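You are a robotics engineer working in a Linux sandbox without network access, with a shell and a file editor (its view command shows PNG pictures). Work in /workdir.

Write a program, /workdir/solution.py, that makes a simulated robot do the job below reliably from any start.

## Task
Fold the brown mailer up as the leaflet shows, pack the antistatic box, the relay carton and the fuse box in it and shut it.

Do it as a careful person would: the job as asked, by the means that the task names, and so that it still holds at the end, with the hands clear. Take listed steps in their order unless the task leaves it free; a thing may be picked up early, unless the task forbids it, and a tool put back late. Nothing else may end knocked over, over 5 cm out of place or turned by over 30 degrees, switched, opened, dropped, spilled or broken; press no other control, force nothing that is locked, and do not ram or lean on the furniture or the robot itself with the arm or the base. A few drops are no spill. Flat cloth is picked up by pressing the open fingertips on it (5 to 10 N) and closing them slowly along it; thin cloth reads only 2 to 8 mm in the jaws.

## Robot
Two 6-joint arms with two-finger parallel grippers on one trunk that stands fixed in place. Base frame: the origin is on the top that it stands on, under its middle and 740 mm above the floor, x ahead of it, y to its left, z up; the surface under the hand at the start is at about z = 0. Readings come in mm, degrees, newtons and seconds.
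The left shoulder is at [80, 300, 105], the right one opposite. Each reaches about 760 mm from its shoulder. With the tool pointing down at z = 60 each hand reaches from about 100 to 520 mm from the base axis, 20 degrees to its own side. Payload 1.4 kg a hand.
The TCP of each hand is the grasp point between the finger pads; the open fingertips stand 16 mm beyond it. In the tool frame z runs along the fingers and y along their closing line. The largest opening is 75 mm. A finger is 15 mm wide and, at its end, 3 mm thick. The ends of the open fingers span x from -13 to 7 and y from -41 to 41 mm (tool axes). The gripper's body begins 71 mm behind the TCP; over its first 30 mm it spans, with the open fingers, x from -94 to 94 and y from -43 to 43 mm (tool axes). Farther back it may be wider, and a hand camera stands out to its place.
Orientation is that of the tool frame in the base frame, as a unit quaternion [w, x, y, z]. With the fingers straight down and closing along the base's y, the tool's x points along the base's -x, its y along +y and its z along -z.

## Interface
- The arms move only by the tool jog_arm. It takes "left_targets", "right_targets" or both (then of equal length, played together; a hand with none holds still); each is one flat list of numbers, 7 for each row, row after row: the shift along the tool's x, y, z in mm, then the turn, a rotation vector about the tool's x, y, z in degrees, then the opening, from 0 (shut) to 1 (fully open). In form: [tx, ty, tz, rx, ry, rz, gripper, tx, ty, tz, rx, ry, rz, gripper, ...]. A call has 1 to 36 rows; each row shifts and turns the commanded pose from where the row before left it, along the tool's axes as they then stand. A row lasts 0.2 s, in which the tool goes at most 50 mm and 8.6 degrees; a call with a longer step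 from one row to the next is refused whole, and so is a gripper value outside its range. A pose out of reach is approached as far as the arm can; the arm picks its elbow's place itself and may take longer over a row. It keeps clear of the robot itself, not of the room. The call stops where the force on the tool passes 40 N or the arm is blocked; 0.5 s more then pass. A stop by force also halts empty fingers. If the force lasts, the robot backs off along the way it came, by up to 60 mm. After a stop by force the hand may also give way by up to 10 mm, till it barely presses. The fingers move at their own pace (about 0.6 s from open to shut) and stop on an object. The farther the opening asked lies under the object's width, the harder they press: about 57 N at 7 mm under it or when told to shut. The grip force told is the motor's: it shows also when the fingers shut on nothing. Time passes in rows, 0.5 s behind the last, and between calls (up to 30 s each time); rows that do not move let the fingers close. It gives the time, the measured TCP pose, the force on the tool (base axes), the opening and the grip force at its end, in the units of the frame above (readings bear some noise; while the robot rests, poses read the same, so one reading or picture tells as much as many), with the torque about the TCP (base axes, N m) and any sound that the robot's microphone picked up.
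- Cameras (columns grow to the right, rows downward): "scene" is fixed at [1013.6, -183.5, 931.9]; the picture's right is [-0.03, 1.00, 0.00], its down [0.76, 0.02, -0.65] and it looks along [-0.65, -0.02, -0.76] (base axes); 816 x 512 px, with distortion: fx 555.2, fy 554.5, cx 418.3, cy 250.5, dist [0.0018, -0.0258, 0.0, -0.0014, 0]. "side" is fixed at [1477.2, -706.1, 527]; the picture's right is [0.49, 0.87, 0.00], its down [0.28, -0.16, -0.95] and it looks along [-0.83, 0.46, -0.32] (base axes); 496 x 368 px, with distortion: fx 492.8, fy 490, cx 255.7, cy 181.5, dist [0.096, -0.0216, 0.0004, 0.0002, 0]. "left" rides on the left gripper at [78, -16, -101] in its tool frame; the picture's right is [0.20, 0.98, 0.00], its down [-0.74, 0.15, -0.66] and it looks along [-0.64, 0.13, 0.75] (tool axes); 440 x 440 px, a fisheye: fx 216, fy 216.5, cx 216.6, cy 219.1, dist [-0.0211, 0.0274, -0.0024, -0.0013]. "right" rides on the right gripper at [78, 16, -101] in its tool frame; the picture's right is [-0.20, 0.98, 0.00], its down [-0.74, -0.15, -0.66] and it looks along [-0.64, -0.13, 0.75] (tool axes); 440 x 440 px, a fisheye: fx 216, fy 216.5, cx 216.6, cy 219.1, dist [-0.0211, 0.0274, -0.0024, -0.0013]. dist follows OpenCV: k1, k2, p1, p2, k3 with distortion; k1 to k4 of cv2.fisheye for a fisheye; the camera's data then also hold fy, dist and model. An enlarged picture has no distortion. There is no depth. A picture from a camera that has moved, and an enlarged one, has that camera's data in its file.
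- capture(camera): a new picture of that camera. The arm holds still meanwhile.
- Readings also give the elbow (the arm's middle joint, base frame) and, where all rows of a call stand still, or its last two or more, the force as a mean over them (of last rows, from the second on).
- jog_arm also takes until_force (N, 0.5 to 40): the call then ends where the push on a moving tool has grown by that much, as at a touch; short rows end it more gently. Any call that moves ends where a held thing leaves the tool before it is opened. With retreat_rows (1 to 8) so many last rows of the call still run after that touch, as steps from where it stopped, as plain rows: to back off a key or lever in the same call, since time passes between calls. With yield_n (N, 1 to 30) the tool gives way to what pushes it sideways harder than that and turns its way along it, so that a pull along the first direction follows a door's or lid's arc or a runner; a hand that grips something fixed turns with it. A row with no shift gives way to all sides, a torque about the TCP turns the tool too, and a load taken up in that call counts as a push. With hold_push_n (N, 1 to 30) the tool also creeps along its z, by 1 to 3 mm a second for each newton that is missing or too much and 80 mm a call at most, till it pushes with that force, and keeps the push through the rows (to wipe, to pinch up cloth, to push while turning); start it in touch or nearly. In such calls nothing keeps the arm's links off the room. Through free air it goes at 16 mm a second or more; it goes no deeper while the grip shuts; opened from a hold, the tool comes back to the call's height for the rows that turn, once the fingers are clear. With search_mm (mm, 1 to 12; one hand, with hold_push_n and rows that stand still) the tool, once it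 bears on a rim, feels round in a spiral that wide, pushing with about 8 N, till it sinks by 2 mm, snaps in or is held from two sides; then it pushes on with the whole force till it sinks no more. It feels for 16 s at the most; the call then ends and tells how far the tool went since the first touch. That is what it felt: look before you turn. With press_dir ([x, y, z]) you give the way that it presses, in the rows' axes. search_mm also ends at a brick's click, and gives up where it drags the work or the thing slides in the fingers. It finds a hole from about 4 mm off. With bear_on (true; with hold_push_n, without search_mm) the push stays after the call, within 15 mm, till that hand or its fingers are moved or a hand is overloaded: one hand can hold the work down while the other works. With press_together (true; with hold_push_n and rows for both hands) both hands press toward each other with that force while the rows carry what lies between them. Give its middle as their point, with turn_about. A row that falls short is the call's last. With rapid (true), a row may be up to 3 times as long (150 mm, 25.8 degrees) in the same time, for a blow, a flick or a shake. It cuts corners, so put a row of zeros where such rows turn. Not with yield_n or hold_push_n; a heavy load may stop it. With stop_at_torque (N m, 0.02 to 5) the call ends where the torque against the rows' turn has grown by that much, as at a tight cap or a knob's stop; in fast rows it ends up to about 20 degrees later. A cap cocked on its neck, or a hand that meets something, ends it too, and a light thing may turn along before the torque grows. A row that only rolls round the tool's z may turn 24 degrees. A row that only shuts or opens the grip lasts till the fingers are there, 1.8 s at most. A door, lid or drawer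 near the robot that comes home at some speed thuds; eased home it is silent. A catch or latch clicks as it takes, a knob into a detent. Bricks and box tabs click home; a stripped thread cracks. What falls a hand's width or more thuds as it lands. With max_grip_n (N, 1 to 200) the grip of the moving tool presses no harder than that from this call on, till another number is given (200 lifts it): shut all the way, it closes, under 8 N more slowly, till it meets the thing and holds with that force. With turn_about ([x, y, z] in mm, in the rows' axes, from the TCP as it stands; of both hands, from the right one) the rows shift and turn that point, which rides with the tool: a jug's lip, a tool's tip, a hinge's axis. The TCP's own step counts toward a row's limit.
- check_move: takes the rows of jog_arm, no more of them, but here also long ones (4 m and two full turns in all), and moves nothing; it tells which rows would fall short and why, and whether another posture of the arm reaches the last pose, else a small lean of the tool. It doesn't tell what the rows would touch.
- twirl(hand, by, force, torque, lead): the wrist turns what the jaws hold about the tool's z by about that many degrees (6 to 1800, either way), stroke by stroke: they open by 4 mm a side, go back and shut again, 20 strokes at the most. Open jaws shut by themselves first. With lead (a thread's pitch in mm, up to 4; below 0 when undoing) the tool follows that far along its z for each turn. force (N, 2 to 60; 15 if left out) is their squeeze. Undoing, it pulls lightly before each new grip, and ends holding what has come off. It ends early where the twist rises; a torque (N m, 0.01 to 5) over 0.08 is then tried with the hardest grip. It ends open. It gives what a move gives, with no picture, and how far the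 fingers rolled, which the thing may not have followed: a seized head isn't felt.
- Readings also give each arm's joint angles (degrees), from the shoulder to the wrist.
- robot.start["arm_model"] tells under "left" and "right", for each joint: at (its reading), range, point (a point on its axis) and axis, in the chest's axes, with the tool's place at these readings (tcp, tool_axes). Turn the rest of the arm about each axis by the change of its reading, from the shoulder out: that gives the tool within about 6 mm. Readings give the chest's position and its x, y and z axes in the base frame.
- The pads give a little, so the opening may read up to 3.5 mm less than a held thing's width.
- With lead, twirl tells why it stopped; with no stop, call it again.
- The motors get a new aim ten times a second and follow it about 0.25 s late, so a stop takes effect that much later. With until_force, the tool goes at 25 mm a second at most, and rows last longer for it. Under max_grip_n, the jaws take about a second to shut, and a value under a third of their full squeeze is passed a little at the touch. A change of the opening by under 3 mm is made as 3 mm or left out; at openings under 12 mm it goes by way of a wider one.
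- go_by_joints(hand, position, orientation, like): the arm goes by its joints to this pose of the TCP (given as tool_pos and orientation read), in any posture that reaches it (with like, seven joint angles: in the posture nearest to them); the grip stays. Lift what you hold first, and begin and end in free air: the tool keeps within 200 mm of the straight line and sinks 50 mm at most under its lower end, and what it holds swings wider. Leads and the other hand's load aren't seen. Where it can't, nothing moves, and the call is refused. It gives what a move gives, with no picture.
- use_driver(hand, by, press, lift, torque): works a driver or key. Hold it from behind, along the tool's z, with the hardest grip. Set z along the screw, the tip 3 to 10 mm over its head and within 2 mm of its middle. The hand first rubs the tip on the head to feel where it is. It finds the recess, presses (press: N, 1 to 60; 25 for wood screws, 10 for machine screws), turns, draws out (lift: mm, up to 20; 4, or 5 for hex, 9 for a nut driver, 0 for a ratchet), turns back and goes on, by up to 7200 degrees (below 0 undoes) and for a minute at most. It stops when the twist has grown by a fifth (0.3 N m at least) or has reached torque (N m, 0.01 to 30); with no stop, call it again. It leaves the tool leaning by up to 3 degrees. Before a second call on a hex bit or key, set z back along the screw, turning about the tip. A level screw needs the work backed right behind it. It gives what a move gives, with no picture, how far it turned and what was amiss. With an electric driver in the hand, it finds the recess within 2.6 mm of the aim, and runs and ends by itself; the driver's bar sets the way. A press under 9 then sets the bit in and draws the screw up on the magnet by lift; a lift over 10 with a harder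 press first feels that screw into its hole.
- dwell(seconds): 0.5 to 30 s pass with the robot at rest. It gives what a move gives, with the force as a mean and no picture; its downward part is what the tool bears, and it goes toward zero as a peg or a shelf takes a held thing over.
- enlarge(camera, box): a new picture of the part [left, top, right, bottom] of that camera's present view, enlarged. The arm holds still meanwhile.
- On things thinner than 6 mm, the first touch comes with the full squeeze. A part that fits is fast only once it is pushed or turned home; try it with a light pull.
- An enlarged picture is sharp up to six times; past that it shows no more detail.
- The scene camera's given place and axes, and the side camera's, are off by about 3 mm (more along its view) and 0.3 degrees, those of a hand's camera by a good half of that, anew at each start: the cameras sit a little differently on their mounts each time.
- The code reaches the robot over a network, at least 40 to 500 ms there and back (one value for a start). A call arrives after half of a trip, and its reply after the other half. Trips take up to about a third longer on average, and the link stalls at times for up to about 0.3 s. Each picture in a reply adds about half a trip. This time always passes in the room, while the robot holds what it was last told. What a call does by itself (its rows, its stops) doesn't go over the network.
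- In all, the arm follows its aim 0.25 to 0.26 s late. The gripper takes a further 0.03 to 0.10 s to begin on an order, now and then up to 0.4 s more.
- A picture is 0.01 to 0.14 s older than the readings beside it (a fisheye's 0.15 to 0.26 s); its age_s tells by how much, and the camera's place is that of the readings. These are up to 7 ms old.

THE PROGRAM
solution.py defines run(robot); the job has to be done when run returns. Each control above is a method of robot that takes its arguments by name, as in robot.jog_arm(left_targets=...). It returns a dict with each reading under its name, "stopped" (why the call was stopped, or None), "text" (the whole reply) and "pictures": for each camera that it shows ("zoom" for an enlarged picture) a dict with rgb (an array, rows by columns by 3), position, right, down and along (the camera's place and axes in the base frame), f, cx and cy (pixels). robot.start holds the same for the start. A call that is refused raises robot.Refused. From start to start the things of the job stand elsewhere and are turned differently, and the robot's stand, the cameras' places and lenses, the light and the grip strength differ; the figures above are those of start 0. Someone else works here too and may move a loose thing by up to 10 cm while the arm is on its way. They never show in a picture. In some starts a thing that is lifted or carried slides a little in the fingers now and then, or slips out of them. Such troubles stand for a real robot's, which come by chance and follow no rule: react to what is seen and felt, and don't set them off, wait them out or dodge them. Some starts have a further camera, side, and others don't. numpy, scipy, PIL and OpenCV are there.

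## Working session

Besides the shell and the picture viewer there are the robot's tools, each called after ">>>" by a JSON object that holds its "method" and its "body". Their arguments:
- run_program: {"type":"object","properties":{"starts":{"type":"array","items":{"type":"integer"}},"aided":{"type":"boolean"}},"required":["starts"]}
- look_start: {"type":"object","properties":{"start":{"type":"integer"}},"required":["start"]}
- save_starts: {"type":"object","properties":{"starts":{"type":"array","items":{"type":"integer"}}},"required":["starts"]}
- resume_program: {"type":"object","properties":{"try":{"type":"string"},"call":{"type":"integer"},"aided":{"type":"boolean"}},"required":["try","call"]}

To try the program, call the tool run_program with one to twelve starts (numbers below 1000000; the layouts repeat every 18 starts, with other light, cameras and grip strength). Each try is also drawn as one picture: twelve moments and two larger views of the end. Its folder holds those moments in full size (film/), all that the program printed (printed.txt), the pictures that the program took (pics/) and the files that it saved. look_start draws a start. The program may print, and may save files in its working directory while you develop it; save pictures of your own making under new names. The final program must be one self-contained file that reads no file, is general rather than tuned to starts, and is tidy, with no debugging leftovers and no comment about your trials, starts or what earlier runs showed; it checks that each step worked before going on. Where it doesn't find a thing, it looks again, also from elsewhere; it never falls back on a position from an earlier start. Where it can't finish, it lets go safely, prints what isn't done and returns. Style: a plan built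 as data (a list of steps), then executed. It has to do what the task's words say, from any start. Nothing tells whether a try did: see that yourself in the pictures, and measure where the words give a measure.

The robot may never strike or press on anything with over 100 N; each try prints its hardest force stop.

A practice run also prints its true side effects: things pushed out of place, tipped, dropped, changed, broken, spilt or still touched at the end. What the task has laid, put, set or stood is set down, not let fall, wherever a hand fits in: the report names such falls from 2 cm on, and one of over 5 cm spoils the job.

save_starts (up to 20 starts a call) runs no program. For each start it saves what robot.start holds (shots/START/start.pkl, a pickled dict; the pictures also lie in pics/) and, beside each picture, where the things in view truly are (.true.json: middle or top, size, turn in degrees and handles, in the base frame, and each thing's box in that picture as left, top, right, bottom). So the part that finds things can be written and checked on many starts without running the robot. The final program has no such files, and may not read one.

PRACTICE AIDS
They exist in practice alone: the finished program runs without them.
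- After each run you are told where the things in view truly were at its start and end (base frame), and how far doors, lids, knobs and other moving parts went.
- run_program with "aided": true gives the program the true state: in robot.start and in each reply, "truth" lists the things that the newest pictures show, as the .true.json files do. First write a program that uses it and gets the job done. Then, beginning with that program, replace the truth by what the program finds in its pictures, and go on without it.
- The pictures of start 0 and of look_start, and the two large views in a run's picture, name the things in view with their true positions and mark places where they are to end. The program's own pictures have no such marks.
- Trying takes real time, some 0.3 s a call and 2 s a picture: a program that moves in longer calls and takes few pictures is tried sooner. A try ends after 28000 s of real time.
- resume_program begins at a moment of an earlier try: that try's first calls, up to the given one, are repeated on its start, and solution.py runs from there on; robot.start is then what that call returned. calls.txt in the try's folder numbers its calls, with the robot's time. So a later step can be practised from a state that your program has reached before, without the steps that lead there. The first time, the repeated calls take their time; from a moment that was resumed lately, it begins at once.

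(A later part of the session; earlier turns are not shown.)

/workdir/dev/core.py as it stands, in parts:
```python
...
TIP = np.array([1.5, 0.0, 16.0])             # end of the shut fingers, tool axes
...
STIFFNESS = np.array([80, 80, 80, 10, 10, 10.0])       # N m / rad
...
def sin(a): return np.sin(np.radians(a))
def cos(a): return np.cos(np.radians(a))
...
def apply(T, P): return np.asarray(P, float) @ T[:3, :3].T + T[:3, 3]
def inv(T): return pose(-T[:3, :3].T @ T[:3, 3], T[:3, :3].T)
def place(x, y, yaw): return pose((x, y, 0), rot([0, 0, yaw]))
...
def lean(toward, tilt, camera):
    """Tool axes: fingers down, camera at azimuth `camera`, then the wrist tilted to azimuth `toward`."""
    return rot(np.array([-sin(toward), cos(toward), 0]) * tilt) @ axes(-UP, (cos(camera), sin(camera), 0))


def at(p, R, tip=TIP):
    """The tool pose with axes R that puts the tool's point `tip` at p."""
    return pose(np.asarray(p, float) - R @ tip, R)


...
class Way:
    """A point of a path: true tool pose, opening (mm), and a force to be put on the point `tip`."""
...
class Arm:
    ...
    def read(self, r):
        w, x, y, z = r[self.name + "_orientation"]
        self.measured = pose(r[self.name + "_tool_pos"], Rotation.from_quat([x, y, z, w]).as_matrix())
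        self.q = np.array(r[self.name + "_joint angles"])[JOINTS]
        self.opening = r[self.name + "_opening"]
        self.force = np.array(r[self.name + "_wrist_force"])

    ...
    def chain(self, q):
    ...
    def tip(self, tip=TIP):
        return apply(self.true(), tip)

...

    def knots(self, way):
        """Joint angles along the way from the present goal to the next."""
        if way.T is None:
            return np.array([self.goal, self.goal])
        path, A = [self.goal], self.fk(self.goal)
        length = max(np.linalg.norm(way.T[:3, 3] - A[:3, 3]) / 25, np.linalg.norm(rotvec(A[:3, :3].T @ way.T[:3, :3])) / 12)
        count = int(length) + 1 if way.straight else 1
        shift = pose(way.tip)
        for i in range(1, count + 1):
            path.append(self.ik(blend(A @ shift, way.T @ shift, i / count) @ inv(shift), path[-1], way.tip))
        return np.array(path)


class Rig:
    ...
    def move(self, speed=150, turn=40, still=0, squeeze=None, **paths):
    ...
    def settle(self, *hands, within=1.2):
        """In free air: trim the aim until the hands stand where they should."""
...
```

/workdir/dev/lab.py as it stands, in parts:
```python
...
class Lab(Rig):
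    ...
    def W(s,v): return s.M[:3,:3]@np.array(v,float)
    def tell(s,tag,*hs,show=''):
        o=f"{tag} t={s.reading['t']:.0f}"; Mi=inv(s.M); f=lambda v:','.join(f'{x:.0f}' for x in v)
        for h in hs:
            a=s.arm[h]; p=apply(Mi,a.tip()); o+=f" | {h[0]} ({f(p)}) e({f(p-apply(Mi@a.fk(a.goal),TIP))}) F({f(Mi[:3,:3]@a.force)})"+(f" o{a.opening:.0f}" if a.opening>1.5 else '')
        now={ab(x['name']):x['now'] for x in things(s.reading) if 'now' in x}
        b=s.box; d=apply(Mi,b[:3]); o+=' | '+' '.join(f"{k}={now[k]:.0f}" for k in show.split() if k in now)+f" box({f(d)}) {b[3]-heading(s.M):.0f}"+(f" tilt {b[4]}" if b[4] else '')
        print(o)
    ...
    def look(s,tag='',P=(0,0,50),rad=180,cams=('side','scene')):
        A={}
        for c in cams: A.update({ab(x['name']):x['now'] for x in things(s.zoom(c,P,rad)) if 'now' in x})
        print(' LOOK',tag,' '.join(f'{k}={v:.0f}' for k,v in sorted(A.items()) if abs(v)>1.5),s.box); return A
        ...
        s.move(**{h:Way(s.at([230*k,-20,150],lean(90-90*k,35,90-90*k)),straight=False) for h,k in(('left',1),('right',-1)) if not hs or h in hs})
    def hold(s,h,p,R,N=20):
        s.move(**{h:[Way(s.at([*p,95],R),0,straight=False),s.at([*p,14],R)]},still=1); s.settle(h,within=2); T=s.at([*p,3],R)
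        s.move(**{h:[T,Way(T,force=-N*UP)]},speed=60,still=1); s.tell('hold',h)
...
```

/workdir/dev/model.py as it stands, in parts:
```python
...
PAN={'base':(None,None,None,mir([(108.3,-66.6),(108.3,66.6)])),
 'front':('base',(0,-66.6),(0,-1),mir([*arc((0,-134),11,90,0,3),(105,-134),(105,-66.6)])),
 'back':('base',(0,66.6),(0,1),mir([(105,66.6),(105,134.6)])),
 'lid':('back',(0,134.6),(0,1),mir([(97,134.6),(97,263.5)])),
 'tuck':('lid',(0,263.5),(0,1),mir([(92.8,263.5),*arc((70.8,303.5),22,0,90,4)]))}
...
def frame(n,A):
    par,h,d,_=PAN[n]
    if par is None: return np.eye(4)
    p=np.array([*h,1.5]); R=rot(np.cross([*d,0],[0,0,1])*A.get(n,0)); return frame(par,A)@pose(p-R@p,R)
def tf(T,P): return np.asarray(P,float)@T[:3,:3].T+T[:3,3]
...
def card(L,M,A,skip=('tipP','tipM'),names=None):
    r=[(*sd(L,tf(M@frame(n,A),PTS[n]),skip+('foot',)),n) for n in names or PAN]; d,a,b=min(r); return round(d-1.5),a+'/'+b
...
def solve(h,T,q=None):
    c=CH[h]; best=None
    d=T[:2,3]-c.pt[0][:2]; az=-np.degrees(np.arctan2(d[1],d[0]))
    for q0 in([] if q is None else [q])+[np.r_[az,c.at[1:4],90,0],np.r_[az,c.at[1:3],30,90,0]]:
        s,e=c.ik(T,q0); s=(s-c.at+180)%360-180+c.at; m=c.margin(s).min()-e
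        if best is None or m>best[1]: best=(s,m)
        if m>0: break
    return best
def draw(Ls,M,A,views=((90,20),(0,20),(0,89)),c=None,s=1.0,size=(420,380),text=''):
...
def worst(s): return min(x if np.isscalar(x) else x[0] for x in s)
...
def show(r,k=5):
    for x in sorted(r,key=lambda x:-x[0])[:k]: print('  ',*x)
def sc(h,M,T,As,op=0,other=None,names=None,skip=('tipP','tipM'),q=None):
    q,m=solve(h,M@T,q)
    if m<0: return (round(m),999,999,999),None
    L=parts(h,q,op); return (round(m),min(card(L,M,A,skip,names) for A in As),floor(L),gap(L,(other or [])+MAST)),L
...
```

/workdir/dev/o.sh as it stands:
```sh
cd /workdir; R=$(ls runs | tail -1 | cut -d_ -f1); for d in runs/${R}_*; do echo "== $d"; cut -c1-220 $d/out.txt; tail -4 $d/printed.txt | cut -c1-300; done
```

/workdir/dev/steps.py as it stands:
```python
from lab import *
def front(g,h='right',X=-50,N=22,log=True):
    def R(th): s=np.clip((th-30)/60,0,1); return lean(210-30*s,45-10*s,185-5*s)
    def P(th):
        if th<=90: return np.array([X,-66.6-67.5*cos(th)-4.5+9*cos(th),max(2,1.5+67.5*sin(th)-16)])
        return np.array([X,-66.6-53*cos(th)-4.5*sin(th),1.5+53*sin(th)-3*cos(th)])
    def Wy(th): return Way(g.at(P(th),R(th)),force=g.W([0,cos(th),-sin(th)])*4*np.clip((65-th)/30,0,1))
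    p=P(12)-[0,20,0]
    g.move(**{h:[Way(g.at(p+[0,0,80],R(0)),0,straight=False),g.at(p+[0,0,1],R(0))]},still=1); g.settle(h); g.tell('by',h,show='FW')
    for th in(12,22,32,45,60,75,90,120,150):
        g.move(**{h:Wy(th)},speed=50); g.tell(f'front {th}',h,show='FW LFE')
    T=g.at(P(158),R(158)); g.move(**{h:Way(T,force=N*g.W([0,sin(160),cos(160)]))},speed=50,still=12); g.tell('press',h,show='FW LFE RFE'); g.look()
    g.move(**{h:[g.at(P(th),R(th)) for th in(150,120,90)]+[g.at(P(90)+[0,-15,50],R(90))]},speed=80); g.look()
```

```bash
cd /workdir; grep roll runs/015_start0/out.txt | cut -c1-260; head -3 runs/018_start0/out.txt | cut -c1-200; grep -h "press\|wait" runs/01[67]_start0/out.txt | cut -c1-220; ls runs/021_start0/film
```

```text
roll 15 55 t=64.3 | l tip=[112.9 187.1  50.9] lag=[-0.2  0.9  5.9] F=[-2.8  3.8 -1. ] o=2.0 | r tip=[-172.8  -11.2   -2.2] lag=[-28.3  -4.2 -57.6] F=[-0.3  1.6 18.6] o=0.0 | RLW=52 LWT=1 LOW=3 LFE=3 LBE=3 L=11 TF=-15 BW=2 box=[381.0, -71.0, 7.0] 101.0 tilt 3
roll 30 45 t=65.5 | l tip=[117.1 170.6  79.2] lag=[-0.8  0.7  4.6] F=[-1.7 -1.5  0.3] o=2.0 | r tip=[-172.7  -11.2   -2.2] lag=[-28.4  -4.2 -57.6] F=[-0.2  0.9 18.2] o=0.0 | RLW=40 LWT=1 LOW=6 LFE=5 LBE=5 L=16 TF=-15 BW=10 box=[385.0, -70.0, 12.0] 99.0 tilt 6
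roll 45 35 t=67.0 | l tip=[119.3 151.1 100.7] lag=[-0.1 -2.1  4.8] F=[-1.5  3.2 -3. ] o=2.0 | r tip=[-172.5  -11.2   -2.2] lag=[-28.6  -4.1 -57.6] F=[ 1.2  0.7 17.8] o=0.0 | RLW=31 LWT=1 LOW=4 LFE=4 LBE=2 L=18 TF=-15 BW=24 box=[386.0, -69.0, 11.0] 99.0 tilt 5
roll 60 25 t=68.6 | l tip=[121.3 126.2 117.5] lag=[ 0.3 -3.3  4. ] F=[0.  1.6 0.4] o=2.0 | r tip=[-172.6  -11.4   -2.2] lag=[-28.5  -3.9 -57.6] F=[ 2.1  0.3 17.3] o=0.0 | RLW=22 LWT=1 LOW=3 LFE=3 LBE=1 L=18 TF=-15 BW=40 box=[387.0, -69.0, 8.0] 99.0 tilt 3
roll 75 15 t=70.0 | l tip=[122.3  98.7 129. ] lag=[ 0.9 -4.3  1.7] F=[-1.   1.7  0.3] o=2.0 | r tip=[-172.5  -11.4   -2.2] lag=[-28.6  -3.9 -57.6] F=[ 0.8  1.2 18.1] o=0.0 | RLW=13 LWT=1 LOW=2 LFE=2 LBE=-1 L=18 TF=-15 BW=55 box=[387.0, -69.0, 6.0] 99.0 tilt 2
roll 90 5 t=71.5 | l tip=[122.5  70.  135.5] lag=[ 1.5 -5.2 -1.9] F=[3.1 1.6 3.2] o=2.0 | r tip=[-172.5  -11.4   -2.2] lag=[-28.6  -3.9 -57.6] F=[-1.   0.8 18.2] o=0.0 | RLW=5 LWT=1 LOW=1 LFE=1 LBE=-1 L=18 box=[387.0, -68.0, 4.0] 98.0 tilt 2
roll 105 0 t=72.8 | l tip=[122.   38.4 135.4] lag=[ 2.  -5.4 -6.2] F=[1.4 3.2 1.3] o=2.0 | r tip=[-172.4  -11.4   -2.2] lag=[-28.7  -3.9 -57.6] F=[ 0.8  1.  18.6] o=0.0 | LWT=1 LOW=1 LBE=-1 LFE=1 L=17 box=[387.0, -68.0, 3.0] 98.0 tilt 1
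roll 120 -5 t=74.1 | l tip=[121.4   3.9 126.5] lag=[ 2.5 -1.1 -9.2] F=[ 1.2 -0.3  4.3] o=2.0 | r tip=[-172.4  -11.4   -2.3] lag=[-28.7  -3.9 -57.5] F=[ 0.4  1.3 18.7] o=0.0 | RLW=-5 LWT=1 LBE=-1 LFE=1 L=15 box=[388.0, -68.0, 2.0] 98.0 tilt 0
roll 135 -10 t=75.3 | l tip=[119.5 -23.  112. ] lag=[  3.9  -0.2 -13.5] F=[1.9 3.4 2.7] o=2.0 | r tip=[-172.4  -11.4   -2.2] lag=[-28.7  -3.9 -57.6] F=[ 1.3  0.1 19.4] o=0.0 | RLW=-9 LWT=1 LBE=-1 LFE=1 L=15 box=[388.0, -68.0, 2.0] 98.0 tilt 0
roll 150 -15 t=76.7 | l tip=[118.6 -48.4  92. ] lag=[  4.3   4.2 -18. ] F=[-1.2 -1.6  1.2] o=2.0 | r tip=[-172.4  -11.4   -2.2] lag=[-28.7  -3.9 -57.6] F=[ 0.9  0.4 18.9] o=0.0 | RLW=-13 LWT=2 LOW=-1 LBE=-1 LFE=1 box=[387.0, -68.0, 2.0] 98.0 tilt 0
roll 160 -20 t=77.7 | l tip=[117.2 -58.5  75.6] lag=[  4.8   4.2 -19.7] F=[1.7 1.2 5.5] o=2.0 | r tip=[-172.4  -11.4   -2.3] lag=[-28.7  -3.9 -57.5] F=[ 1.7  1.3 18.9] o=0.0 | RLW=-17 LWT=2 LBE=-3 LFE=1 RBE=-2 box=[386.0, -69.0, 2.0] 99.0 tilt 0
roll 170 -25 t=78.6 | l tip=[114.9 -64.1  61.5] lag=[  6.1   2.8 -25. ] F=[2.7 2.5 6.4] o=2.0 | r tip=[-172.4  -11.4   -2.3] lag=[-28.7  -3.9 -57.5] F=[ 0.5  1.2 19.6] o=0.0 | RLW=-20 LWT=2 LBE=-6 LFE=1 RBE=-6 box=[386.0, -69.0, 2.0] 99.0 tilt 0
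restored (87.0, (426.9, 71.0, 46.2)) now 87.0 [426.7  71.3  46.3]
wait 0 t=88.6 | l tip=[118.3 -60.1  34.5] lag=[ -0.6   5.1 -21.2] F=[ 0.7 -4.8 20.5] o=2.4 | RLW=-12 LWT=2 LBE=-56 LFE=1 RBE=-56 box=[386.0, -69.0, 2.0] 99.0 tilt 0
wait 1 t=90.2 | l tip=[118.2 -61.   30.2] lag=[ -0.5   5.9 -17. ] F=[ 0.1 -5.1 18.2] o=2.4 | RLW=-12 LWT=2 LBE=-74 LFE=1 RBE=-74 box=[386.0, -69.0, 2.0] 99.0 tilt 0
00_109s.png
01_117s.png
02_124s.png
03_140s.png
04_151s.png
05_160s.png
06_168s.png
07_177s.png
08_188s.png
09_209s.png
10_222s.png
11_222s.png
```

```bash
cd /workdir; python3 - <<'E'
import re
s=open('dev/core.py').read()
s=s.replace('''    def knots(self, way):''','''    def pressing(self, tip=TIP):
        """The force that the point `tip` puts on what it touches, from how far the joints give."""
        q = self.q + self.offset
        T, P, A = self.chain(q)
        give = np.degrees(np.cross(A, apply(T, tip) - P) / 1000 / STIFFNESS[:, None])
        return np.linalg.lstsq(give, self.goal + self.bend + self.trim - q, rcond=None)[0]

    def knots(self, way):''')
open('dev/core.py','w').write(s)
s=open('dev/lab.py').read()
s=s.replace("F({f(Mi[:3,:3]@a.force)})\"","P({','.join(f'{x:.1f}' for x in Mi[:3,:3]@a.pressing())})\"")
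s=s.replace("""    def hold(s,h,p,R,N=20):
        s.move(**{h:[Way(s.at([*p,95],R),0,straight=False)""","""    def hold(s,h,p,R,N=20,op=0):
        s.move(**{h:[Way(s.at([*p,95],R),op,straight=False)""")
open('dev/lab.py','w').write(s)
E
cat > dev/steps.py <<'E'
from lab import *
def front(g,h='right',X=-40,N=22):
    def R(th): s=np.clip((th-30)/60,0,1); return lean(210-30*s,45-10*s,185-5*s)
    def P(th,rho): return np.array([X,-66.6-rho*cos(th),1.5+rho*sin(th)])
    def polar():
        p=apply(inv(g.M),g.arm[h].tip()); return np.degrees(np.arctan2(p[2]-1.5,-66.6-p[1])),np.hypot(p[2]-1.5,-66.6-p[1])
    def F(th,r,t): return g.W([0,r*cos(th)+t*sin(th),-r*sin(th)+t*cos(th)])
    p=P(0,86)
    g.move(**{h:[Way(g.at(p+[0,0,80],R(0)),0,straight=False),g.at(p+[0,0,1],R(0))]},still=1); g.settle(h); g.tell('by',h,show='FW')
    g.move(**{h:[g.at(P(1,68),R(0)),Way(g.at(P(1,66),R(0)),force=F(10,4,1))]},speed=40,still=1); g.tell('on',h,show='FW')
    for i in range(14):
        th,rho=polar(); t=th+12+0.1*th; rho=max(55,min(rho,68)-(3 if t>45 else 0))
        if t>145: break
        g.move(**{h:Way(g.at(P(t,rho),R(t)),force=F(t,4*np.clip((70-t)/30,0,1),1.5+0.03*t))},speed=50); g.tell(f'front {t:.0f} {rho:.0f}',h,show='FW LFE')
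    if th>100:
        T=g.at(P(152,55),R(158)); g.move(**{h:Way(T,force=F(160,0,N))},speed=50,still=12); g.tell('press',h,show='FW LFE RFE'); g.look()
        g.move(**{h:[g.at(P(th,55),R(th)) for th in(140,110,80)]+[g.at(P(70,110),R(90))]},speed=80); g.look()
E
cat > /tmp/t.py <<'E'
import sys; sys.path.insert(0,'/workdir/dev')
from model import *
M=place(284,-35,92); A={'back':82,'lid':-14,'bear+':-37,'bear-':-37,'inner+':13,'inner-':13,'front':12}
As=[dict(A,front=f) for f in(12,60,90,120,160)]
oth=[]
for th,(az,t,xa) in((0,(210,45,185)),(90,(180,35,180)),(152,(180,35,180))):
    oth+=sc('right',M,at([-40,-66.6-60*cos(th),2+60*sin(th)],lean(az,t,xa)),[A])[1]
r=[]
for p in((85,28),(60,28),(70,15),(120,0),(60,35)):
 for xa in(-120,-90,-60,-30,0,30,60,90):
  for t in(-30,-15,0,15,30,40):
    for op in(40,75):
        R=lean(xa,t,xa); T=at([*p,3],R); tips=[tf(T,[1.5,s*op/2,16]) for s in(1,-1)]
        if min(q[1] for q in tips)<8 and p[0]<100 or max(q[1] for q in tips)>58: continue
        s,L=sc('left',M,T,As,op,oth,names=['front','fear+','lid','wing+','back','bear+','inner+'])
        r.append((worst(s),p,xa,t,op,s))
show(r,12)
E
python3 /tmp/t.py
```

```text
   3 (85, 28) 0 15 40 (48, (3, 'finger/wing+'), (81, 'rail'), (11, 'wrist/rail'))
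   2 (85, 28) 0 30 40 (44, (2, 'finger/front'), (49, 'cam'), (45, 'rail/rail'))
   1 (85, 28) 0 40 40 (36, (1, 'finger/front'), (24, 'cam'), (57, 'rail/rail'))
   0 (85, 28) -90 0 40 (0, 999, 999, 999)
   0 (85, 28) -90 0 75 (0, 999, 999, 999)
   -1 (85, 28) -60 30 40 (11, (-1, 'finger/front'), (49, 'cam'), (24, 'wrist/rail'))
   -1 (60, 28) 0 30 40 (48, (-1, 'finger/back'), (49, 'cam'), (24, 'rail/finger'))
   -1 (60, 28) 0 40 40 (39, (-1, 'finger/back'), (24, 'cam'), (38, 'rail/rail'))
   -1 (70, 15) -90 0 40 (-1, 999, 999, 999)
   -1 (70, 15) -90 0 75 (-1, 999, 999, 999)
   -1 (120, 0) -90 -15 40 (-1, 999, 999, 999)
   -1 (120, 0) -90 -15 75 (-1, 999, 999, 999)
```

```bash
cd /workdir; sed -i 's/def front(g,h=.right.,X=-40/def front(g,h="right",X=-28/' dev/steps.py; cat > solution.py <<'E'
import sys; sys.path.insert(0,'/workdir/dev')
from steps import *
def run(robot):
    g=Lab(robot); g.M=place(286,-35,92)
    g.hold('left',(45,27),lean(0,32,0),op=30)
    front(g)
E
```

```text
(no output)
```

>>> {"method": "resume_program", "body": {"try": "019_start0", "call": 139, "aided": true}}

```text
start 0: the program ran to its end; ended at 224 s after 24 calls; force stops 0; side effects: spares mailer is still touched; picture: runs/022_start0/film.png
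truly, at the start (base frame, mm): brown mailer middle [294.0, -70.0, 2.0], turned 100.0 degrees; antistatic box middle [561.0, -452.0, 9.0], turned -44.0 degrees; brown mailer inside top [290.0, -71.0, 3.0], turned 100.0 degrees; relay carton middle [516.0, -112.0, 9.0], turned 39.0 degrees; fuse box middle [452.0, -293.0, 9.0], turned -65.0 degrees; brown mailer left inner wall middle [331.0, -283.0, 2.0], turned to 0.0 degrees (shut 90.0, open 0.0); brown mailer left wall top middle [325.0, -247.0, 2.0], turned to 0.0 degrees (shut 90.0, open 0.0); brown mailer left front ear middle [415.0, -186.0, 2.0], turned to -0.0 degrees (shut 90.0, open 0.0); brown mailer left outer wall middle [318.0, -210.0, 2.0], turned to 0.0 degrees (shut 90.0, open 0.0); brown mailer left back ear middle [219.0, -220.0, 2.0], turned to 0.0 degrees (shut 90.0, open 0.0); brown mailer right inner wall middle [257.0, 144.0, 2.0], turned to 0.0 degrees (shut 90.0, open 0.0); brown mailer right front ear middle [368.0, 80.0, 2.0], turned to -0.0 degrees (shut 90.0, open 0.0); brown mailer right wall top middle [263.0, 107.0, 2.0], turned to 0.0 degrees (shut 90.0, open 0.0); brown mailer front wall middle [393.0, -53.0, 2.0], turned to 0.0 degrees (shut 90.0, open 0.0); brown mailer right outer wall middle [269.0, 71.0, 2.0], turned to 0.0 degrees (shut 90.0, open 0.0); brown mailer left lid wing middle [117.0, -225.0, 2.0], turned to 0.0 degrees (shut 90.0, open 0.0)
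truly, at the end (base frame, mm): brown mailer middle [285.0, -36.0, 2.0], turned 91.0 degrees; antistatic box middle [561.0, -452.0, 9.0], turned -44.0 degrees; brown mailer inside top [281.0, -36.0, 3.0], turned 91.0 degrees; relay carton middle [574.0, -108.0, 9.0], turned 40.0 degrees; fuse box middle [503.0, -290.0, 9.0], turned -81.0 degrees; brown mailer back wall middle [214.0, -38.0, 35.0], turned to 82.2 degrees (shut 90.0, open 0.0); brown mailer right outer wall middle [281.0, 107.0, 2.0], turned to 0.1 degrees (shut 90.0, open 0.0); brown mailer right back ear middle [193.0, 91.0, 31.0], turned to -37.1 degrees (shut 90.0, open 0.0); brown mailer front wall middle [350.0, -34.0, 35.0], turned to 91.8 degrees (shut 90.0, open 0.0); brown mailer left front ear middle [373.0, -161.0, 35.0], turned to -40.8 degrees (shut 90.0, open 0.0); brown mailer right wall top middle [280.0, 144.0, 2.0], turned to -0.7 degrees (shut 90.0, open 0.0); brown mailer right front ear middle [367.0, 94.0, 35.0], turned to -40.8 degrees (shut 90.0, open 0.0); brown mailer lid middle [185.0, -38.0, 129.0], turned to -14.1 degrees (shut 90.0, open 0.0); brown mailer right lid wing middle [184.0, 84.0, 131.0], turned to 5.4 degrees (shut 90.0, open 0.0); brown mailer right inner wall middle [279.0, 180.0, 9.0], turned to 13.1 degrees (shut 90.0, open 0.0); brown mailer left outer wall middle [288.0, -178.0, 2.0], turned to 0.1 degrees (shut 90.0, open 0.0)
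truly, parts that move: brown mailer left inner wall turns from 90 (shut) to 0 (open) degrees: 0 at the start, 0 to 13.4 on the way, 13.4 at the end; brown mailer left wall top turns from 90 (shut) to 0 (open) degrees: 0 at the start, -0.7 to 0 on the way, -0.7 at the end; brown mailer left front ear turns from 90 (shut) to 0 (open) degrees: -0 at the start, -77.3 to 0.8 on the way, -40.8 at the end; brown mailer left outer wall turns from 90 (shut) to 0 (open) degrees: 0 at the start, 0 to 0.1 on the way, 0.1 at the end; brown mailer left back ear turns from 90 (shut) to 0 (open) degrees: 0 at the start, -37 to 0 on the way, -36.9 at the end; brown mailer right inner wall turns from 90 (shut) to 0 (open) degrees: 0 at the start, 0 to 13.1 on the way, 13.1 at the end; brown mailer right front ear turns from 90 (shut) to 0 (open) degrees: -0 at the start, -77.3 to 0.4 on the way, -40.8 at the end; brown mailer right wall top turns from 90 (shut) to 0 (open) degrees: 0 at the start, -0.7 to 0 on the way, -0.7 at the end
```

```bash
cd /workdir; sh dev/o.sh
```

```text
== runs/022_start0
no saved state
hold t=196 | l (50,29,0) e(5,2,-3) P(-0.5,-0.3,-20.0) o30 |  box(0,0,2) 0
by t=202 | r (-27,-153,3) e(1,-0,0) P(-0.7,0.0,-0.5) | FW=9 box(0,0,2) 0
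on t=204 | r (-29,-133,4) e(-1,-1,1) P(-0.3,4.1,-0.8) | FW=10 box(0,0,2) 0
front 14 67 t=206 | r (-29,-131,15) e(-1,1,-3) P(-0.7,3.9,0.8) | FW=20 LFE=1 box(0,0,2) 0
front 25 65 t=206 | r (-29,-128,23) e(-1,-2,-6) P(-1.5,4.6,1.5) | FW=26 LFE=1 box(0,0,2) 0
front 33 65 t=207 | r (-30,-124,30) e(-2,-3,-7) P(-1.2,4.7,1.1) | FW=33 LFE=1 box(0,0,2) 0
front 42 64 t=208 | r (-31,-118,36) e(-3,-4,-8) P(-0.6,5.0,1.0) | FW=40 LFE=1 box(-1,1,2) 0
front 49 59 t=209 | r (-31,-114,42) e(-3,-8,-5) P(-0.7,4.9,0.5) | FW=46 LFE=1 box(-1,1,2) 0
front 56 59 t=210 | r (-31,-107,47) e(-3,-8,-3) P(-0.1,4.2,0.2) | FW=54 LFE=1 box(-1,1,2) -1
front 65 58 t=211 | r (-32,-97,54) e(-4,-7,-1) P(0.1,3.7,0.1) | FW=64 LFE=1 box(-1,1,2) -1
front 77 58 t=212 | r (-32,-83,59) e(-4,-3,1) P(0.7,3.5,-0.9) | FW=79 LFE=1 box(-1,1,2) -1
front 94 57 t=213 | r (-32,-58,59) e(-4,5,1) P(0.9,2.5,-3.0) | FW=101 LFE=1 box(-1,1,2) -1
front 121 55 t=214 | r (-32,-28,43) e(-4,11,-6) P(-0.4,2.9,-2.2) | FW=134 LFE=-0 box(-1,1,2) -1
press t=220 | r (-38,-7,16) e(-10,11,-11) P(-0.8,7.5,-17.8) | FW=161 LFE=-77 RFE=-77 box(-1,1,2) -1
 LOOK  BW=82 FW=161 L=-14 LBE=-37 LFE=-77 RBE=-37 RFE=-77 (285.0, -36.0, 2.0, 91.0, 0)
 LOOK  BW=82 FW=92 L=-14 LFE=-41 RBE=-37 RFE=-41 RIW=13 RLW=5 (285.0, -36.0, 2.0, 91.0, 0)
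```

```bash
cd /workdir; tail -3 runs/022_start0/calls.txt; cat > /tmp/t.py <<'E'
import sys; sys.path.insert(0,'/workdir/dev')
from model import *
M=place(284,-35,91); A={'back':82,'lid':-14,'bear+':-37,'bear-':-37,'fear+':-41,'fear-':-41,'inner+':13,'inner-':13,'front':92}
for h,o,s in(('left','right',1),('right','left',-1)):
  m=lambda az,t,xa:lean(az,t,xa) if s>0 else lean(180-az,t,180-xa)
  hs,oth=sc(o,M,at([-50*s,0,3],m(180,25,180)),[A],60); print(h,'holder',hs)
  for f,keys in((1,((-60,(35,52,-55)),(0,(15,55,-75)),(135,(-20,55,-110)))),(-1,((-60,(0,15,110)),(0,(0,25,120)),(135,(15,35,135))))):
    q=None
    for e in(-62,-37,0,30,60,90,115,135):
        k=[np.interp(e,[a for a,_ in keys],[b[i] for _,b in keys]) for i in range(3)]
        n=('f' if f<0 else 'b')+'ear'+('+' if s>0 else '-'); p=tf(frame(n,dict(A,**{n:e})),[s*(105+42),f*(66.6+36),-5.5])
        B=dict(A,**{n:max(e,A[n])}); 
        if f<0: B['bear'+n[-1]]=70
        T=at(p,m(*k)); r,L=sc(h,M,T,[B],0,oth,names=[x for x in PAN if x!=n],skip=())
        print('  ',n,e,p,r,L and card(L,M,B,(),[n]),solve(h,M@T)[0][3:])
E
python3 /tmp/t.py
```

```text
161 224.0 s jog_arm
162 224.1 s enlarge
163 224.2 s enlarge
left holder (50, (6, 'finger/front'), (61, 'cam'), (146, 'finger/mast'))
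   bear+ -62 [118.5 111.6  31.5] (5, (21, 'rail/wing+'), (48, 'rail'), (43, 'rail/mast')) (14, 'tipP/bear+') [  5.9 121.  -62. ]
   bear+ -37 [134.3 102.2  32.9] (0, (16, 'rail/wing+'), (48, 'rail'), (63, 'rail/mast')) (-5, 'tipP/bear+') [ 14.3 107.6 -76.2]
   bear+ 0 [147.   78.5  36.2] (-1, 999, 999, 999) None [  22.6   66.8 -107.5]
   bear+ 30 [144.9  56.8  39.2] (-11, 999, 999, 999) None [  18.    48.  -129.1]
   bear+ 60 [132.1  39.1  41.7] (-26, 999, 999, 999) None [  18.2   40.8 -144.3]
   bear+ 90 [112.  30.  43.] (-36, 999, 999, 999) None [  21.4   37.9 -154.3]
   bear+ 115 [93.6 31.  42.9] (-43, 999, 999, 999) None [  24.9   36.6 -160.6]
   bear+ 135 [80.3 37.3 42. ] (-47, 999, 999, 999) None [  28.1   35.9 -165.3]
   fear+ -62 [ 118.5 -105.7   38.9] (30, (32, 'tipM/outer+'), (90, 'upper'), (59, 'cam/tipM')) (4, 'finger/fear+') [58.  76.3 44.1]
   fear+ -37 [134.3 -96.2  38.6] (34, (29, 'tipP/front'), (91, 'rail'), (70, 'cam/tipM')) (-5, 'tipP/fear+') [54.  72.3 44.7]
   fear+ 0 [147.  -72.3  37.7] (40, (25, 'tipP/front'), (76, 'rail'), (83, 'cam/rail')) (-1, 'tipP/fear+') [47.9 66.  47.5]
   fear+ 30 [144.9 -50.4  37. ] (46, (24, 'tipP/outer+'), (71, 'rail'), (86, 'cam/rail')) (0, 'tipP/fear+') [42.5 64.5 51.9]
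   fear+ 60 [132.1 -32.5  36.3] (51, (23, 'tipP/outer+'), (66, 'rail'), (82, 'rail/tipM')) (0, 'tipM/fear+') [36.4 63.6 58.5]
   fear+ 90 [112.  -23.4  36. ] (46, (19, 'tipP/bear+'), (61, 'rail'), (73, 'rail/tipP')) (1, 'tipM/fear+') [29.8 63.7 66.6]
   fear+ 115 [ 93.6 -24.3  36. ] (45, (17, 'tipM/front'), (57, 'rail'), (65, 'rail/tipP')) (2, 'tipM/fear+') [24.4 64.2 73.1]
   fear+ 135 [ 80.3 -30.7  36.3] (40, (9, 'tipM/front'), (54, 'rail'), (60, 'rail/tipM')) (2, 'tipM/fear+') [20.4 64.7 77.6]
right holder (56, (6, 'finger/front'), (61, 'cam'), (145, 'finger/mast'))
   bear- -62 [-118.5  111.6   31.5] (-48, 999, 999, 999) None [136.1  61.  115.7]
   bear- -37 [-134.3  102.2   32.9] (-16, 999, 999, 999) None [  60.7   74.8 -101.8]
   bear- 0 [-147.    78.5   36.2] (-62, 999, 999, 999) None [ 60.   35.  179.5]
   bear- 30 [-144.9   56.8   39.2] (-51, 999, 999, 999) None [ 55.6  35.5 168.8]
   bear- 60 [-132.1   39.1   41.7] (-47, 999, 999, 999) None [ 54.2  35.9 165.1]
   bear- 90 [-112.   30.   43.] (-45, 999, 999, 999) None [ 54.4  36.2 162.8]
   bear- 115 [-93.6  31.   42.9] (-43, 999, 999, 999) None [ 55.5  36.6 160.6]
   bear- 135 [-80.3  37.3  42. ] (-40, 999, 999, 999) None [ 56.9  37.  158.3]
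   fear- -62 [-118.5 -105.7   38.9] (28, (32, 'tipP/outer-'), (91, 'upper'), (61, 'cam/wrist')) (4, 'finger/fear-') [59.9 75.3 32.4]
   fear- -37 [-134.3  -96.2   38.6] (30, (29, 'tipP/front'), (91, 'rail'), (72, 'cam/wrist')) (-5, 'tipM/fear-') [57.8 71.3 32.1]
   fear- 0 [-147.   -72.3   37.7] (34, (25, 'tipM/front'), (76, 'rail'), (83, 'cam/rail')) (-1, 'tipM/fear-') [54.5 65.  33. ]
   fear- 30 [-144.9  -50.4   37. ] (38, (25, 'tipP/outer-'), (71, 'rail'), (86, 'cam/rail')) (0, 'tipM/fear-') [50.2 62.9 35.9]
   fear- 60 [-132.1  -32.5   36.3] (43, (24, 'tipP/outer-'), (66, 'rail'), (82, 'rail/tipP')) (0, 'tipP/fear-') [45.1 61.  41.2]
   fear- 90 [-112.   -23.4   36. ] (47, (19, 'tipM/bear-'), (61, 'rail'), (73, 'rail/tipP')) (1, 'tipP/fear-') [39.1 59.7 48.7]
   fear- 115 [-93.6 -24.3  36. ] (45, (17, 'tipP/front'), (57, 'rail'), (65, 'rail/tipP')) (1, 'tipP/fear-') [33.6 59.2 55.6]
   fear- 135 [-80.3 -30.7  36.3] (44, (9, 'tipP/front'), (54, 'rail'), (60, 'rail/tipP')) (3, 'tipP/fear-') [29.3 59.  60.8]
```

```bash
cd /workdir; cat > /tmp/t.py <<'E'
import sys; sys.path.insert(0,'/workdir/dev')
from model import *
M=place(284,-35,91); A={'back':82,'lid':-14,'bear+':-37,'bear-':-37,'fear+':-41,'fear-':-41,'inner+':13,'inner-':13,'front':92}
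for h,o,s in(('left','right',1),('right','left',-1)):
  m=lambda az,t,xa:lean(az,t,xa) if s>0 else lean(180-az,t,180-xa)
  hs,oth=sc(o,M,at([-50*s,0,3],m(180,25,180)),[A],50)
  q=None
  for e in(-62,-37,-15,10,35,60,90,115,135):
        n='bear'+('+' if s>0 else '-'); p=tf(frame(n,dict(A,**{n:e})),[s*(105+44),(66.6+24),-3]); B=dict(A,**{n:max(e,A[n])}); R=[]
        for az in range(-15,91,15):
          for t in(45,55,62):
            for x in(60,90):
              T=at(p,m(az,t,az+x)); r,L=sc(h,M,T,[B],0,oth,names=[x for x in PAN if x!=n],skip=())
              if L: R.append((min(worst(r),card(L,M,B,('tipP','tipM'),[n])[0]+8),(az,t,x)))
        print(h,e,p,sorted(R)[::-1][:9])
E
python3 /tmp/t.py
```

```text
left -62 [121.7 110.5  19.6] [(5, (60, 55, 60)), (4, (-15, 62, 90)), (3, (-15, 62, 60)), (2, (45, 45, 90)), (2, (30, 45, 90)), (2, (15, 45, 90)), (2, (-15, 55, 90)), (2, (-15, 55, 60)), (1, (15, 55, 90))]
left -37 [137.4  99.7  21.1] [(13, (-15, 55, 90)), (13, (-15, 55, 60)), (11, (0, 62, 60)), (10, (0, 55, 90)), (10, (0, 55, 60)), (10, (-15, 45, 90)), (9, (0, 45, 90)), (8, (-15, 62, 60)), (7, (-15, 62, 90))]
left -15 [146.3  85.5  23.1] [(9, (0, 62, 60)), (9, (-15, 55, 60)), (8, (-15, 62, 60)), (8, (-15, 55, 90)), (8, (-15, 45, 90)), (7, (0, 55, 60)), (7, (-15, 62, 90)), (7, (-15, 45, 60)), (6, (15, 55, 90))]
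left 10 [149.1  66.8  25.7] [(9, (15, 55, 90)), (9, (-15, 62, 60)), (8, (30, 45, 90)), (8, (15, 62, 60)), (8, (0, 62, 90)), (8, (0, 62, 60)), (8, (0, 55, 90)), (8, (-15, 62, 90)), (7, (75, 55, 60))]
left 35 [143.6  48.6  28.3] [(15, (15, 55, 90)), (13, (30, 45, 90)), (12, (0, 55, 90)), (11, (15, 62, 60)), (11, (15, 45, 90)), (11, (0, 62, 90)), (11, (0, 62, 60)), (11, (-15, 62, 90)), (10, (15, 55, 60))]
left 60 [130.9  34.4  30.3] [(17, (15, 55, 90)), (17, (0, 55, 90)), (15, (-15, 62, 90)), (14, (30, 45, 60)), (14, (15, 62, 60)), (14, (15, 55, 60)), (14, (0, 62, 90)), (14, (0, 62, 60)), (14, (0, 45, 90))]
left 90 [109.5  26.4  31.4] [(19, (0, 62, 90)), (17, (0, 55, 90)), (16, (15, 62, 60)), (16, (15, 45, 60)), (16, (0, 55, 60)), (16, (0, 45, 60)), (16, (-15, 55, 60)), (15, (15, 55, 60)), (15, (0, 62, 60))]
left 115 [90.5 28.6 31.1] [(16, (15, 55, 60)), (16, (0, 55, 60)), (16, (0, 45, 60)), (16, (-15, 45, 60)), (15, (15, 62, 60)), (15, (0, 62, 60)), (13, (0, 62, 90)), (10, (-15, 55, 60)), (9, (15, 62, 90))]
left 135 [77.1 36.  30. ] [(15, (0, 55, 60)), (14, (0, 62, 60)), (14, (-15, 45, 60)), (10, (15, 55, 60)), (8, (15, 62, 60)), (8, (0, 62, 90)), (8, (-15, 55, 60)), (6, (15, 62, 90)), (6, (0, 45, 60))]
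right -62 [-121.7  110.5   19.6] [(5, (75, 45, 60)), (3, (-15, 62, 90)), (3, (-15, 62, 60)), (3, (-15, 55, 90)), (2, (60, 45, 90)), (2, (45, 45, 90)), (2, (30, 45, 90)), (2, (15, 62, 90)), (2, (15, 45, 90))]
right -37 [-137.4   99.7   21.1] [(13, (-15, 55, 90)), (13, (-15, 55, 60)), (11, (0, 62, 60)), (10, (0, 55, 90)), (10, (0, 55, 60)), (10, (-15, 45, 90)), (9, (15, 62, 60)), (9, (0, 45, 90)), (8, (-15, 62, 60))]
right -15 [-146.3   85.5   23.1] [(9, (0, 62, 60)), (9, (-15, 55, 60)), (8, (-15, 62, 60)), (8, (-15, 55, 90)), (8, (-15, 45, 90)), (7, (30, 55, 90)), (7, (15, 62, 60)), (7, (0, 55, 60)), (7, (-15, 62, 90))]
right 10 [-149.1   66.8   25.7] [(11, (30, 55, 90)), (9, (30, 62, 60)), (9, (15, 62, 60)), (9, (15, 55, 90)), (9, (-15, 62, 60)), (8, (45, 45, 90)), (8, (30, 62, 90)), (8, (30, 45, 90)), (8, (0, 62, 90))]
right 35 [-143.6   48.6   28.3] [(15, (15, 55, 90)), (14, (30, 45, 90)), (13, (30, 55, 90)), (12, (30, 55, 60)), (12, (0, 55, 90)), (11, (15, 62, 60)), (11, (15, 45, 90)), (11, (0, 62, 90)), (11, (0, 62, 60))]
right 60 [-130.9   34.4   30.3] [(18, (15, 55, 90)), (17, (0, 55, 90)), (15, (15, 55, 60)), (15, (0, 62, 90)), (14, (30, 45, 60)), (14, (15, 62, 60)), (14, (0, 62, 60)), (14, (0, 45, 90)), (14, (-15, 62, 90))]
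right 90 [-109.5   26.4   31.4] [(19, (0, 62, 90)), (17, (0, 55, 90)), (16, (15, 62, 60)), (16, (0, 55, 60)), (16, (0, 45, 60)), (15, (15, 62, 90)), (15, (15, 55, 60)), (15, (15, 45, 60)), (15, (0, 62, 60))]
right 115 [-90.5  28.6  31.1] [(16, (15, 55, 60)), (16, (0, 45, 60)), (16, (-15, 45, 60)), (15, (15, 62, 60)), (15, (0, 62, 60)), (15, (0, 55, 60)), (13, (0, 62, 90)), (10, (-15, 55, 60)), (9, (15, 62, 90))]
right 135 [-77.1  36.   30. ] [(15, (0, 55, 60)), (14, (0, 62, 60)), (14, (-15, 45, 60)), (10, (15, 55, 60)), (8, (15, 62, 60)), (8, (0, 62, 90)), (8, (-15, 55, 60)), (6, (15, 62, 90)), (6, (0, 45, 60))]
```

```bash
cd /workdir; cat > /tmp/t.py <<'E'
import sys; sys.path.insert(0,'/workdir/dev')
from model import *
M=place(284,-35,91); A={'back':82,'lid':-14,'bear+':-37,'bear-':-37,'fear+':-41,'fear-':-41,'inner+':13,'inner-':13,'front':92}
ims=[]
for h,o,s in(('left','right',1),('right','left',-1)):
  m=lambda az,t,xa:lean(az,t,xa) if s>0 else lean(180-az,t,180-xa)
  hs,oth=sc(o,M,at([-50*s,0,3],m(180,25,180)),[A],50)
  for e,rho,z,k in((-62,62,24,(60,58,90)),(-37,50,24,(60,58,90)),(-15,48,24,(45,60,90)),(10,46,26,(30,58,90)),(35,44,28,(15,55,90)),(60,44,30,(10,55,80)),(90,44,30,(5,55,70)),(135,44,30,(0,55,60))):
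        n='bear'+('+' if s>0 else '-'); p=tf(frame(n,dict(A,**{n:e})),[s*(105+rho),(66.6+z),-3]); B=dict(A,**{n:max(e,A[n])})
        T=at(p,m(k[0],k[1],k[0]+k[2])); r,L=sc(h,M,T,[B],0,oth,names=[x for x in PAN if x!=n],skip=())
        print(h,e,p,r,L and card(L,M,B,(),[n]),solve(h,M@T)[0][3:])
        if s>0 and e in(-37,10) and L: ims.append(draw([L],M,B,views=((90,10),(0,89)),c=tf(M,[130,80,70]),s=1.2,size=(400,380)))
cv2.imwrite('out/m1.png',np.hstack(ims))
E
python3 /tmp/t.py
```

```text
left -62 [130.1 126.2  17.4] (-30, 999, 999, 999) None [ 22.8 143.7 148.3]
left -37 [142.2 103.3  20.6] (-12, 999, 999, 999) None [ 23.6 135.6 129.7]
left -15 [150.2  86.5  22.9] (-8, 999, 999, 999) None [26.  86.3 87.9]
left 10 [151.1  66.7  27.7] (-1, 999, 999, 999) None [-3.7 53.4 62.4]
left 35 [143.6  49.2  32.2] (15, (19, 'rail/inner+'), (44, 'rail'), (114, 'cam/rail')) (-2, 'tipM/bear+') [ 3.7 43.5 42.4]
left 60 [130.9  35.3  36.2] (23, (22, 'tipP/outer+'), (48, 'rail'), (110, 'tipP/rail')) (0, 'tipM/bear+') [ 6.5 42.5 30.3]
left 90 [109.5  27.2  37.3] (29, (20, 'tipP/outer+'), (50, 'rail'), (93, 'tipP/rail')) (2, 'tipP/bear+') [ 7.3 42.7 20.6]
left 135 [77.1 36.8 36. ] (32, (18, 'cam/wing+'), (50, 'rail'), (67, 'tipP/rail')) (0, 'tipM/bear+') [ 4.8 44.6 14.7]
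right -62 [-130.1  126.2   17.4] (-14, 999, 999, 999) None [102.4  32.    3.1]
right -37 [-142.2  103.3   20.6] (-36, 999, 999, 999) None [73.3 71.8 78.2]
right -15 [-150.2   86.5   22.9] (-2, 999, 999, 999) None [36.1 34.2 31.8]
right 10 [-151.1   66.7   27.7] (10, (17, 'tipM/outer-'), (35, 'rail'), (121, 'tipM/rail')) (-3, 'tipP/bear-') [25.4 33.2 17.3]
right 35 [-143.6   49.2   32.2] (25, (19, 'rail/inner-'), (44, 'rail'), (118, 'tipM/rail')) (-2, 'tipP/bear-') [33.5 35.1  5.6]
right 60 [-130.9   35.3   36.2] (31, (22, 'tipM/outer-'), (48, 'rail'), (110, 'tipM/rail')) (0, 'tipP/bear-') [34.  35.3 -2.1]
right 90 [-109.5   27.2   37.3] (34, (20, 'tipM/outer-'), (50, 'rail'), (93, 'tipM/rail')) (2, 'tipP/bear-') [32.4 35.6 -8. ]
right 135 [-77.1  36.8  36. ] (35, (18, 'cam/wing-'), (50, 'rail'), (64, 'rail/rail')) (-1, 'tipP/bear-') [ 26.9  36.6 -10.2]Traceback (most recent call last):
  File "/tmp/t.py", line 13, in <module>
    cv2.imwrite('out/m1.png',np.hstack(ims))
                             ~~~~~~~~~^^^^^
    return _nx.concatenate(arrs, 1, dtype=dtype, casting=casting)
           ~~~~~~~~~~~~~~~^^^^^^^^^^^^^^^^^^^^^^^^^^^^^^^^^^^^^^^
ValueError: need at least one array to concatenate
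```

```bash
cd /workdir; cat > /tmp/t.py <<'E'
import sys; sys.path.insert(0,'/workdir/dev')
from model import *
A={'back':82,'lid':-14,'bear+':-40,'bear-':-37,'fear+':-41,'fear-':-41,'inner+':13,'inner-':13,'front':92}
for x,y in((284,0),(320,0),(360,0),(284,-60)):
  M=place(x,y,90)
  for z in(20,34):
    n='bear+'; p=tf(frame(n,A),[105+48,(66.6+z),-10]); R=[]
    for az in range(15,121,15):
      for t in(30,40,50,60):
        for xa in range(-45,190,30):
            T=at(p,lean(az,t,xa)); r,L=sc('left',M,T,[A],0,None,names=['lid','wing+','tuck','back','inner+'],skip=())
            if L:
                c=card(L,M,A,(),[n])[0]
                if c>=0: R.append((worst(r),c,(az,t,xa),r[0],r[1][1]))
    print(x,y,z,sorted(R)[::-1][:5])
E
time python3 /tmp/t.py
```

```text
284 0 20 [(22, 4, (75, 40, -45), 22, 'rail/wing+'), (18, 3, (60, 40, -15), 18, 'rail/wing+'), (17, 4, (75, 50, 15), 22, 'rail/lid'), (17, 4, (75, 30, -45), 25, 'rail/wing+'), (17, 3, (75, 50, -15), 22, 'tipM/back')]
284 0 34 [(23, 4, (75, 40, -45), 24, 'rail/wing+'), (18, 4, (60, 40, -45), 18, 'rail/wing+'), (18, 3, (75, 60, -15), 23, 'tipM/back'), (18, 3, (60, 40, -15), 20, 'rail/wing+'), (17, 5, (75, 60, 15), 22, 'rail/lid')]
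320 0 20 [(23, 3, (105, 40, -15), 40, 'rail/wing+'), (23, 3, (90, 40, -15), 31, 'rail/wing+'), (23, 3, (75, 40, -15), 23, 'rail/wing+'), (20, 5, (90, 50, 15), 30, 'rail/lid'), (19, 4, (90, 30, -45), 30, 'rail/wing+')]
320 0 34 [(22, 4, (75, 40, -45), 22, 'rail/wing+'), (21, 4, (105, 40, -45), 38, 'rail/wing+'), (21, 3, (90, 40, -15), 33, 'rail/wing+'), (20, 3, (105, 40, -15), 39, 'rail/wing+'), (20, 3, (75, 50, -15), 20, 'rail/wing+')]
360 0 20 [(23, 3, (105, 40, -15), 40, 'rail/wing+'), (23, 3, (90, 40, -15), 30, 'rail/wing+'), (22, 3, (75, 40, -15), 22, 'rail/wing+'), (20, 5, (105, 60, 15), 28, 'rail/lid'), (20, 5, (90, 60, 15), 24, 'rail/lid')]
360 0 34 [(28, 3, (90, 50, -15), 28, 'rail/wing+'), (26, 5, (90, 60, 15), 26, 'rail/lid'), (25, 5, (105, 60, 15), 28, 'rail/lid'), (25, 4, (90, 40, -45), 28, 'rail/wing+'), (23, 4, (105, 40, -45), 37, 'rail/wing+')]
284 -60 20 [(19, 0, (45, 40, -15), 21, 'rail/wing+'), (17, 2, (45, 40, -45), 18, 'rail/wing+'), (14, 4, (60, 30, -45), 31, 'rail/wing+'), (13, 4, (60, 50, 15), 22, 'rail/lid'), (13, 3, (90, 30, -15), 43, 'rail/wing+')]
284 -60 34 [(15, 1, (45, 50, -15), 15, 'rail/wing+'), (14, 3, (45, 40, -45), 21, 'rail/wing+'), (14, 1, (45, 40, -15), 24, 'rail/wing+'), (12, 3, (90, 30, -15), 40, 'rail/wing+'), (12, 3, (45, 50, -45), 12, 'rail/wing+')]
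real	0m20.818s
user	0m20.886s
sys	0m0.099s
```

```bash
cd /workdir; cat > dev/dp.py <<'E'
import sys; sys.path.insert(0,'/workdir/dev')
from model import *
from multiprocessing import Pool
def best_path(stages,cands,score,maxturn=32,cap=18):
    Rs=[lean(*c) for c in cands]; tr=np.einsum('aij,bij->ab',np.array(Rs),np.array(Rs)); D=np.degrees(np.arccos(np.clip((tr-1)/2,-1,1)))
    with Pool(2) as p: S=np.array(p.starmap(score,[(s,c) for s in stages for c in cands],chunksize=50)).reshape(len(stages),-1)
    C=np.where(S<0,1e3,0)+np.maximum(0,cap-S)**2/10; V=C[0]; back=[]
    for c in C[1:]:
        T=V[:,None]+np.where(D>maxturn,1e4,D**2/300); back.append(T.argmin(0)); V=T.min(0)+c
    i=V.argmin(); path=[i]
    for b in back[::-1]: i=b[i]; path.append(i)
    return [(s,cands[i],S[k,i]) for k,(s,i) in enumerate(zip(stages,path[::-1]))]
E
cat > /tmp/t.py <<'E'
import sys; sys.path.insert(0,'/workdir/dev')
from dp import *
A={'back':82,'lid':-14,'fear+':-41,'fear-':-41,'inner+':13,'inner-':13,'front':92}
def score(e,c):
    w=99; n='bear+'; B=dict(A,**{n:e}); p=tf(frame(n,B),[105+46,66.6+32,-10 if e<-30 else -4])
    for y in(-30,30):
        M=place(280,y,90); r,L=sc('left',M,at(p,lean(*c)),[B],0,None,names=['lid','wing+','back','fear+'],skip=())
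        if not L: return r[0]
        k=card(L,M,B,('tipP','tipM') if e>-30 else (),[n])[0]
        w=min(w,worst(r),99 if k>=1 else 12+3*k)
    return w
c=[(az,t,xa) for az in range(-15,91,15) for t in(30,40,50,60) for xa in range(-45,91,15)]
for x in best_path([-40,-15,10,35,60,85,110,135],c,score): print(x)
E
time python3 /tmp/t.py
```

```text
(-40, (-15, 60, 45), np.int64(3))
(-15, (-15, 50, 45), np.int64(19))
(10, (-15, 50, 45), np.int64(28))
(35, (-15, 50, 45), np.int64(28))
(60, (-15, 50, 45), np.int64(30))
(85, (-15, 50, 45), np.int64(25))
(110, (-15, 50, 45), np.int64(20))
(135, (-15, 50, 45), np.int64(17))
real	0m24.699s
user	0m48.298s
sys	0m0.113s
```

```bash
cd /workdir; cat > /tmp/t.py <<'E'
import sys; sys.path.insert(0,'/workdir/dev')
from dp import *
A={'back':82,'lid':-14,'fear+':-41,'fear-':-41,'inner+':13,'inner-':13,'front':92}
def score(s,c):
    e,x,y=s; n='bear+'; B=dict(A,**{n:e}); p=tf(frame(n,B),[105+46,66.6+32,-10 if e<-30 else -4])
    M=place(x,y,90); r,L=sc('left',M,at(p,lean(*c)),[B],0,None,names=['lid','wing+','back','fear+'],skip=())
    if not L: return r[0]
    k=card(L,M,B,('tipP','tipM') if e>-30 else (),[n])[0]
    return min(worst(r),99 if k>=1 else -1 if e<-30 else 14+2*k)
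c=[(az,t,xa) for az in range(-15,91,15) for t in(30,40,50,60) for xa in range(-45,76,15)]
for x,y in((290,-30),(290,30)):
  print([(s[0],c,int(v)) for s,c,v in best_path([(e,x,y) for e in(-40,-20,0,20,45,70,100,135)],c,score)])
E
time python3 /tmp/t.py
```

```text
[(-40, (60, 50, -30), 17), (-20, (60, 50, -30), 14), (0, (30, 50, -45), 4), (20, (0, 60, -45), 8), (45, (-15, 50, -30), 10), (70, (-15, 50, -15), 25), (100, (-15, 50, -15), 27), (135, (-15, 50, -15), 17)]
[(-40, (45, 40, -15), 13), (-20, (15, 60, -30), 4), (0, (0, 60, -15), 0), (20, (-15, 50, 0), 19), (45, (-15, 50, 0), 27), (70, (-15, 50, 0), 30), (100, (-15, 50, 0), 31), (135, (-15, 50, 0), 19)]
real	0m24.742s
user	0m47.280s
sys	0m0.162s
```

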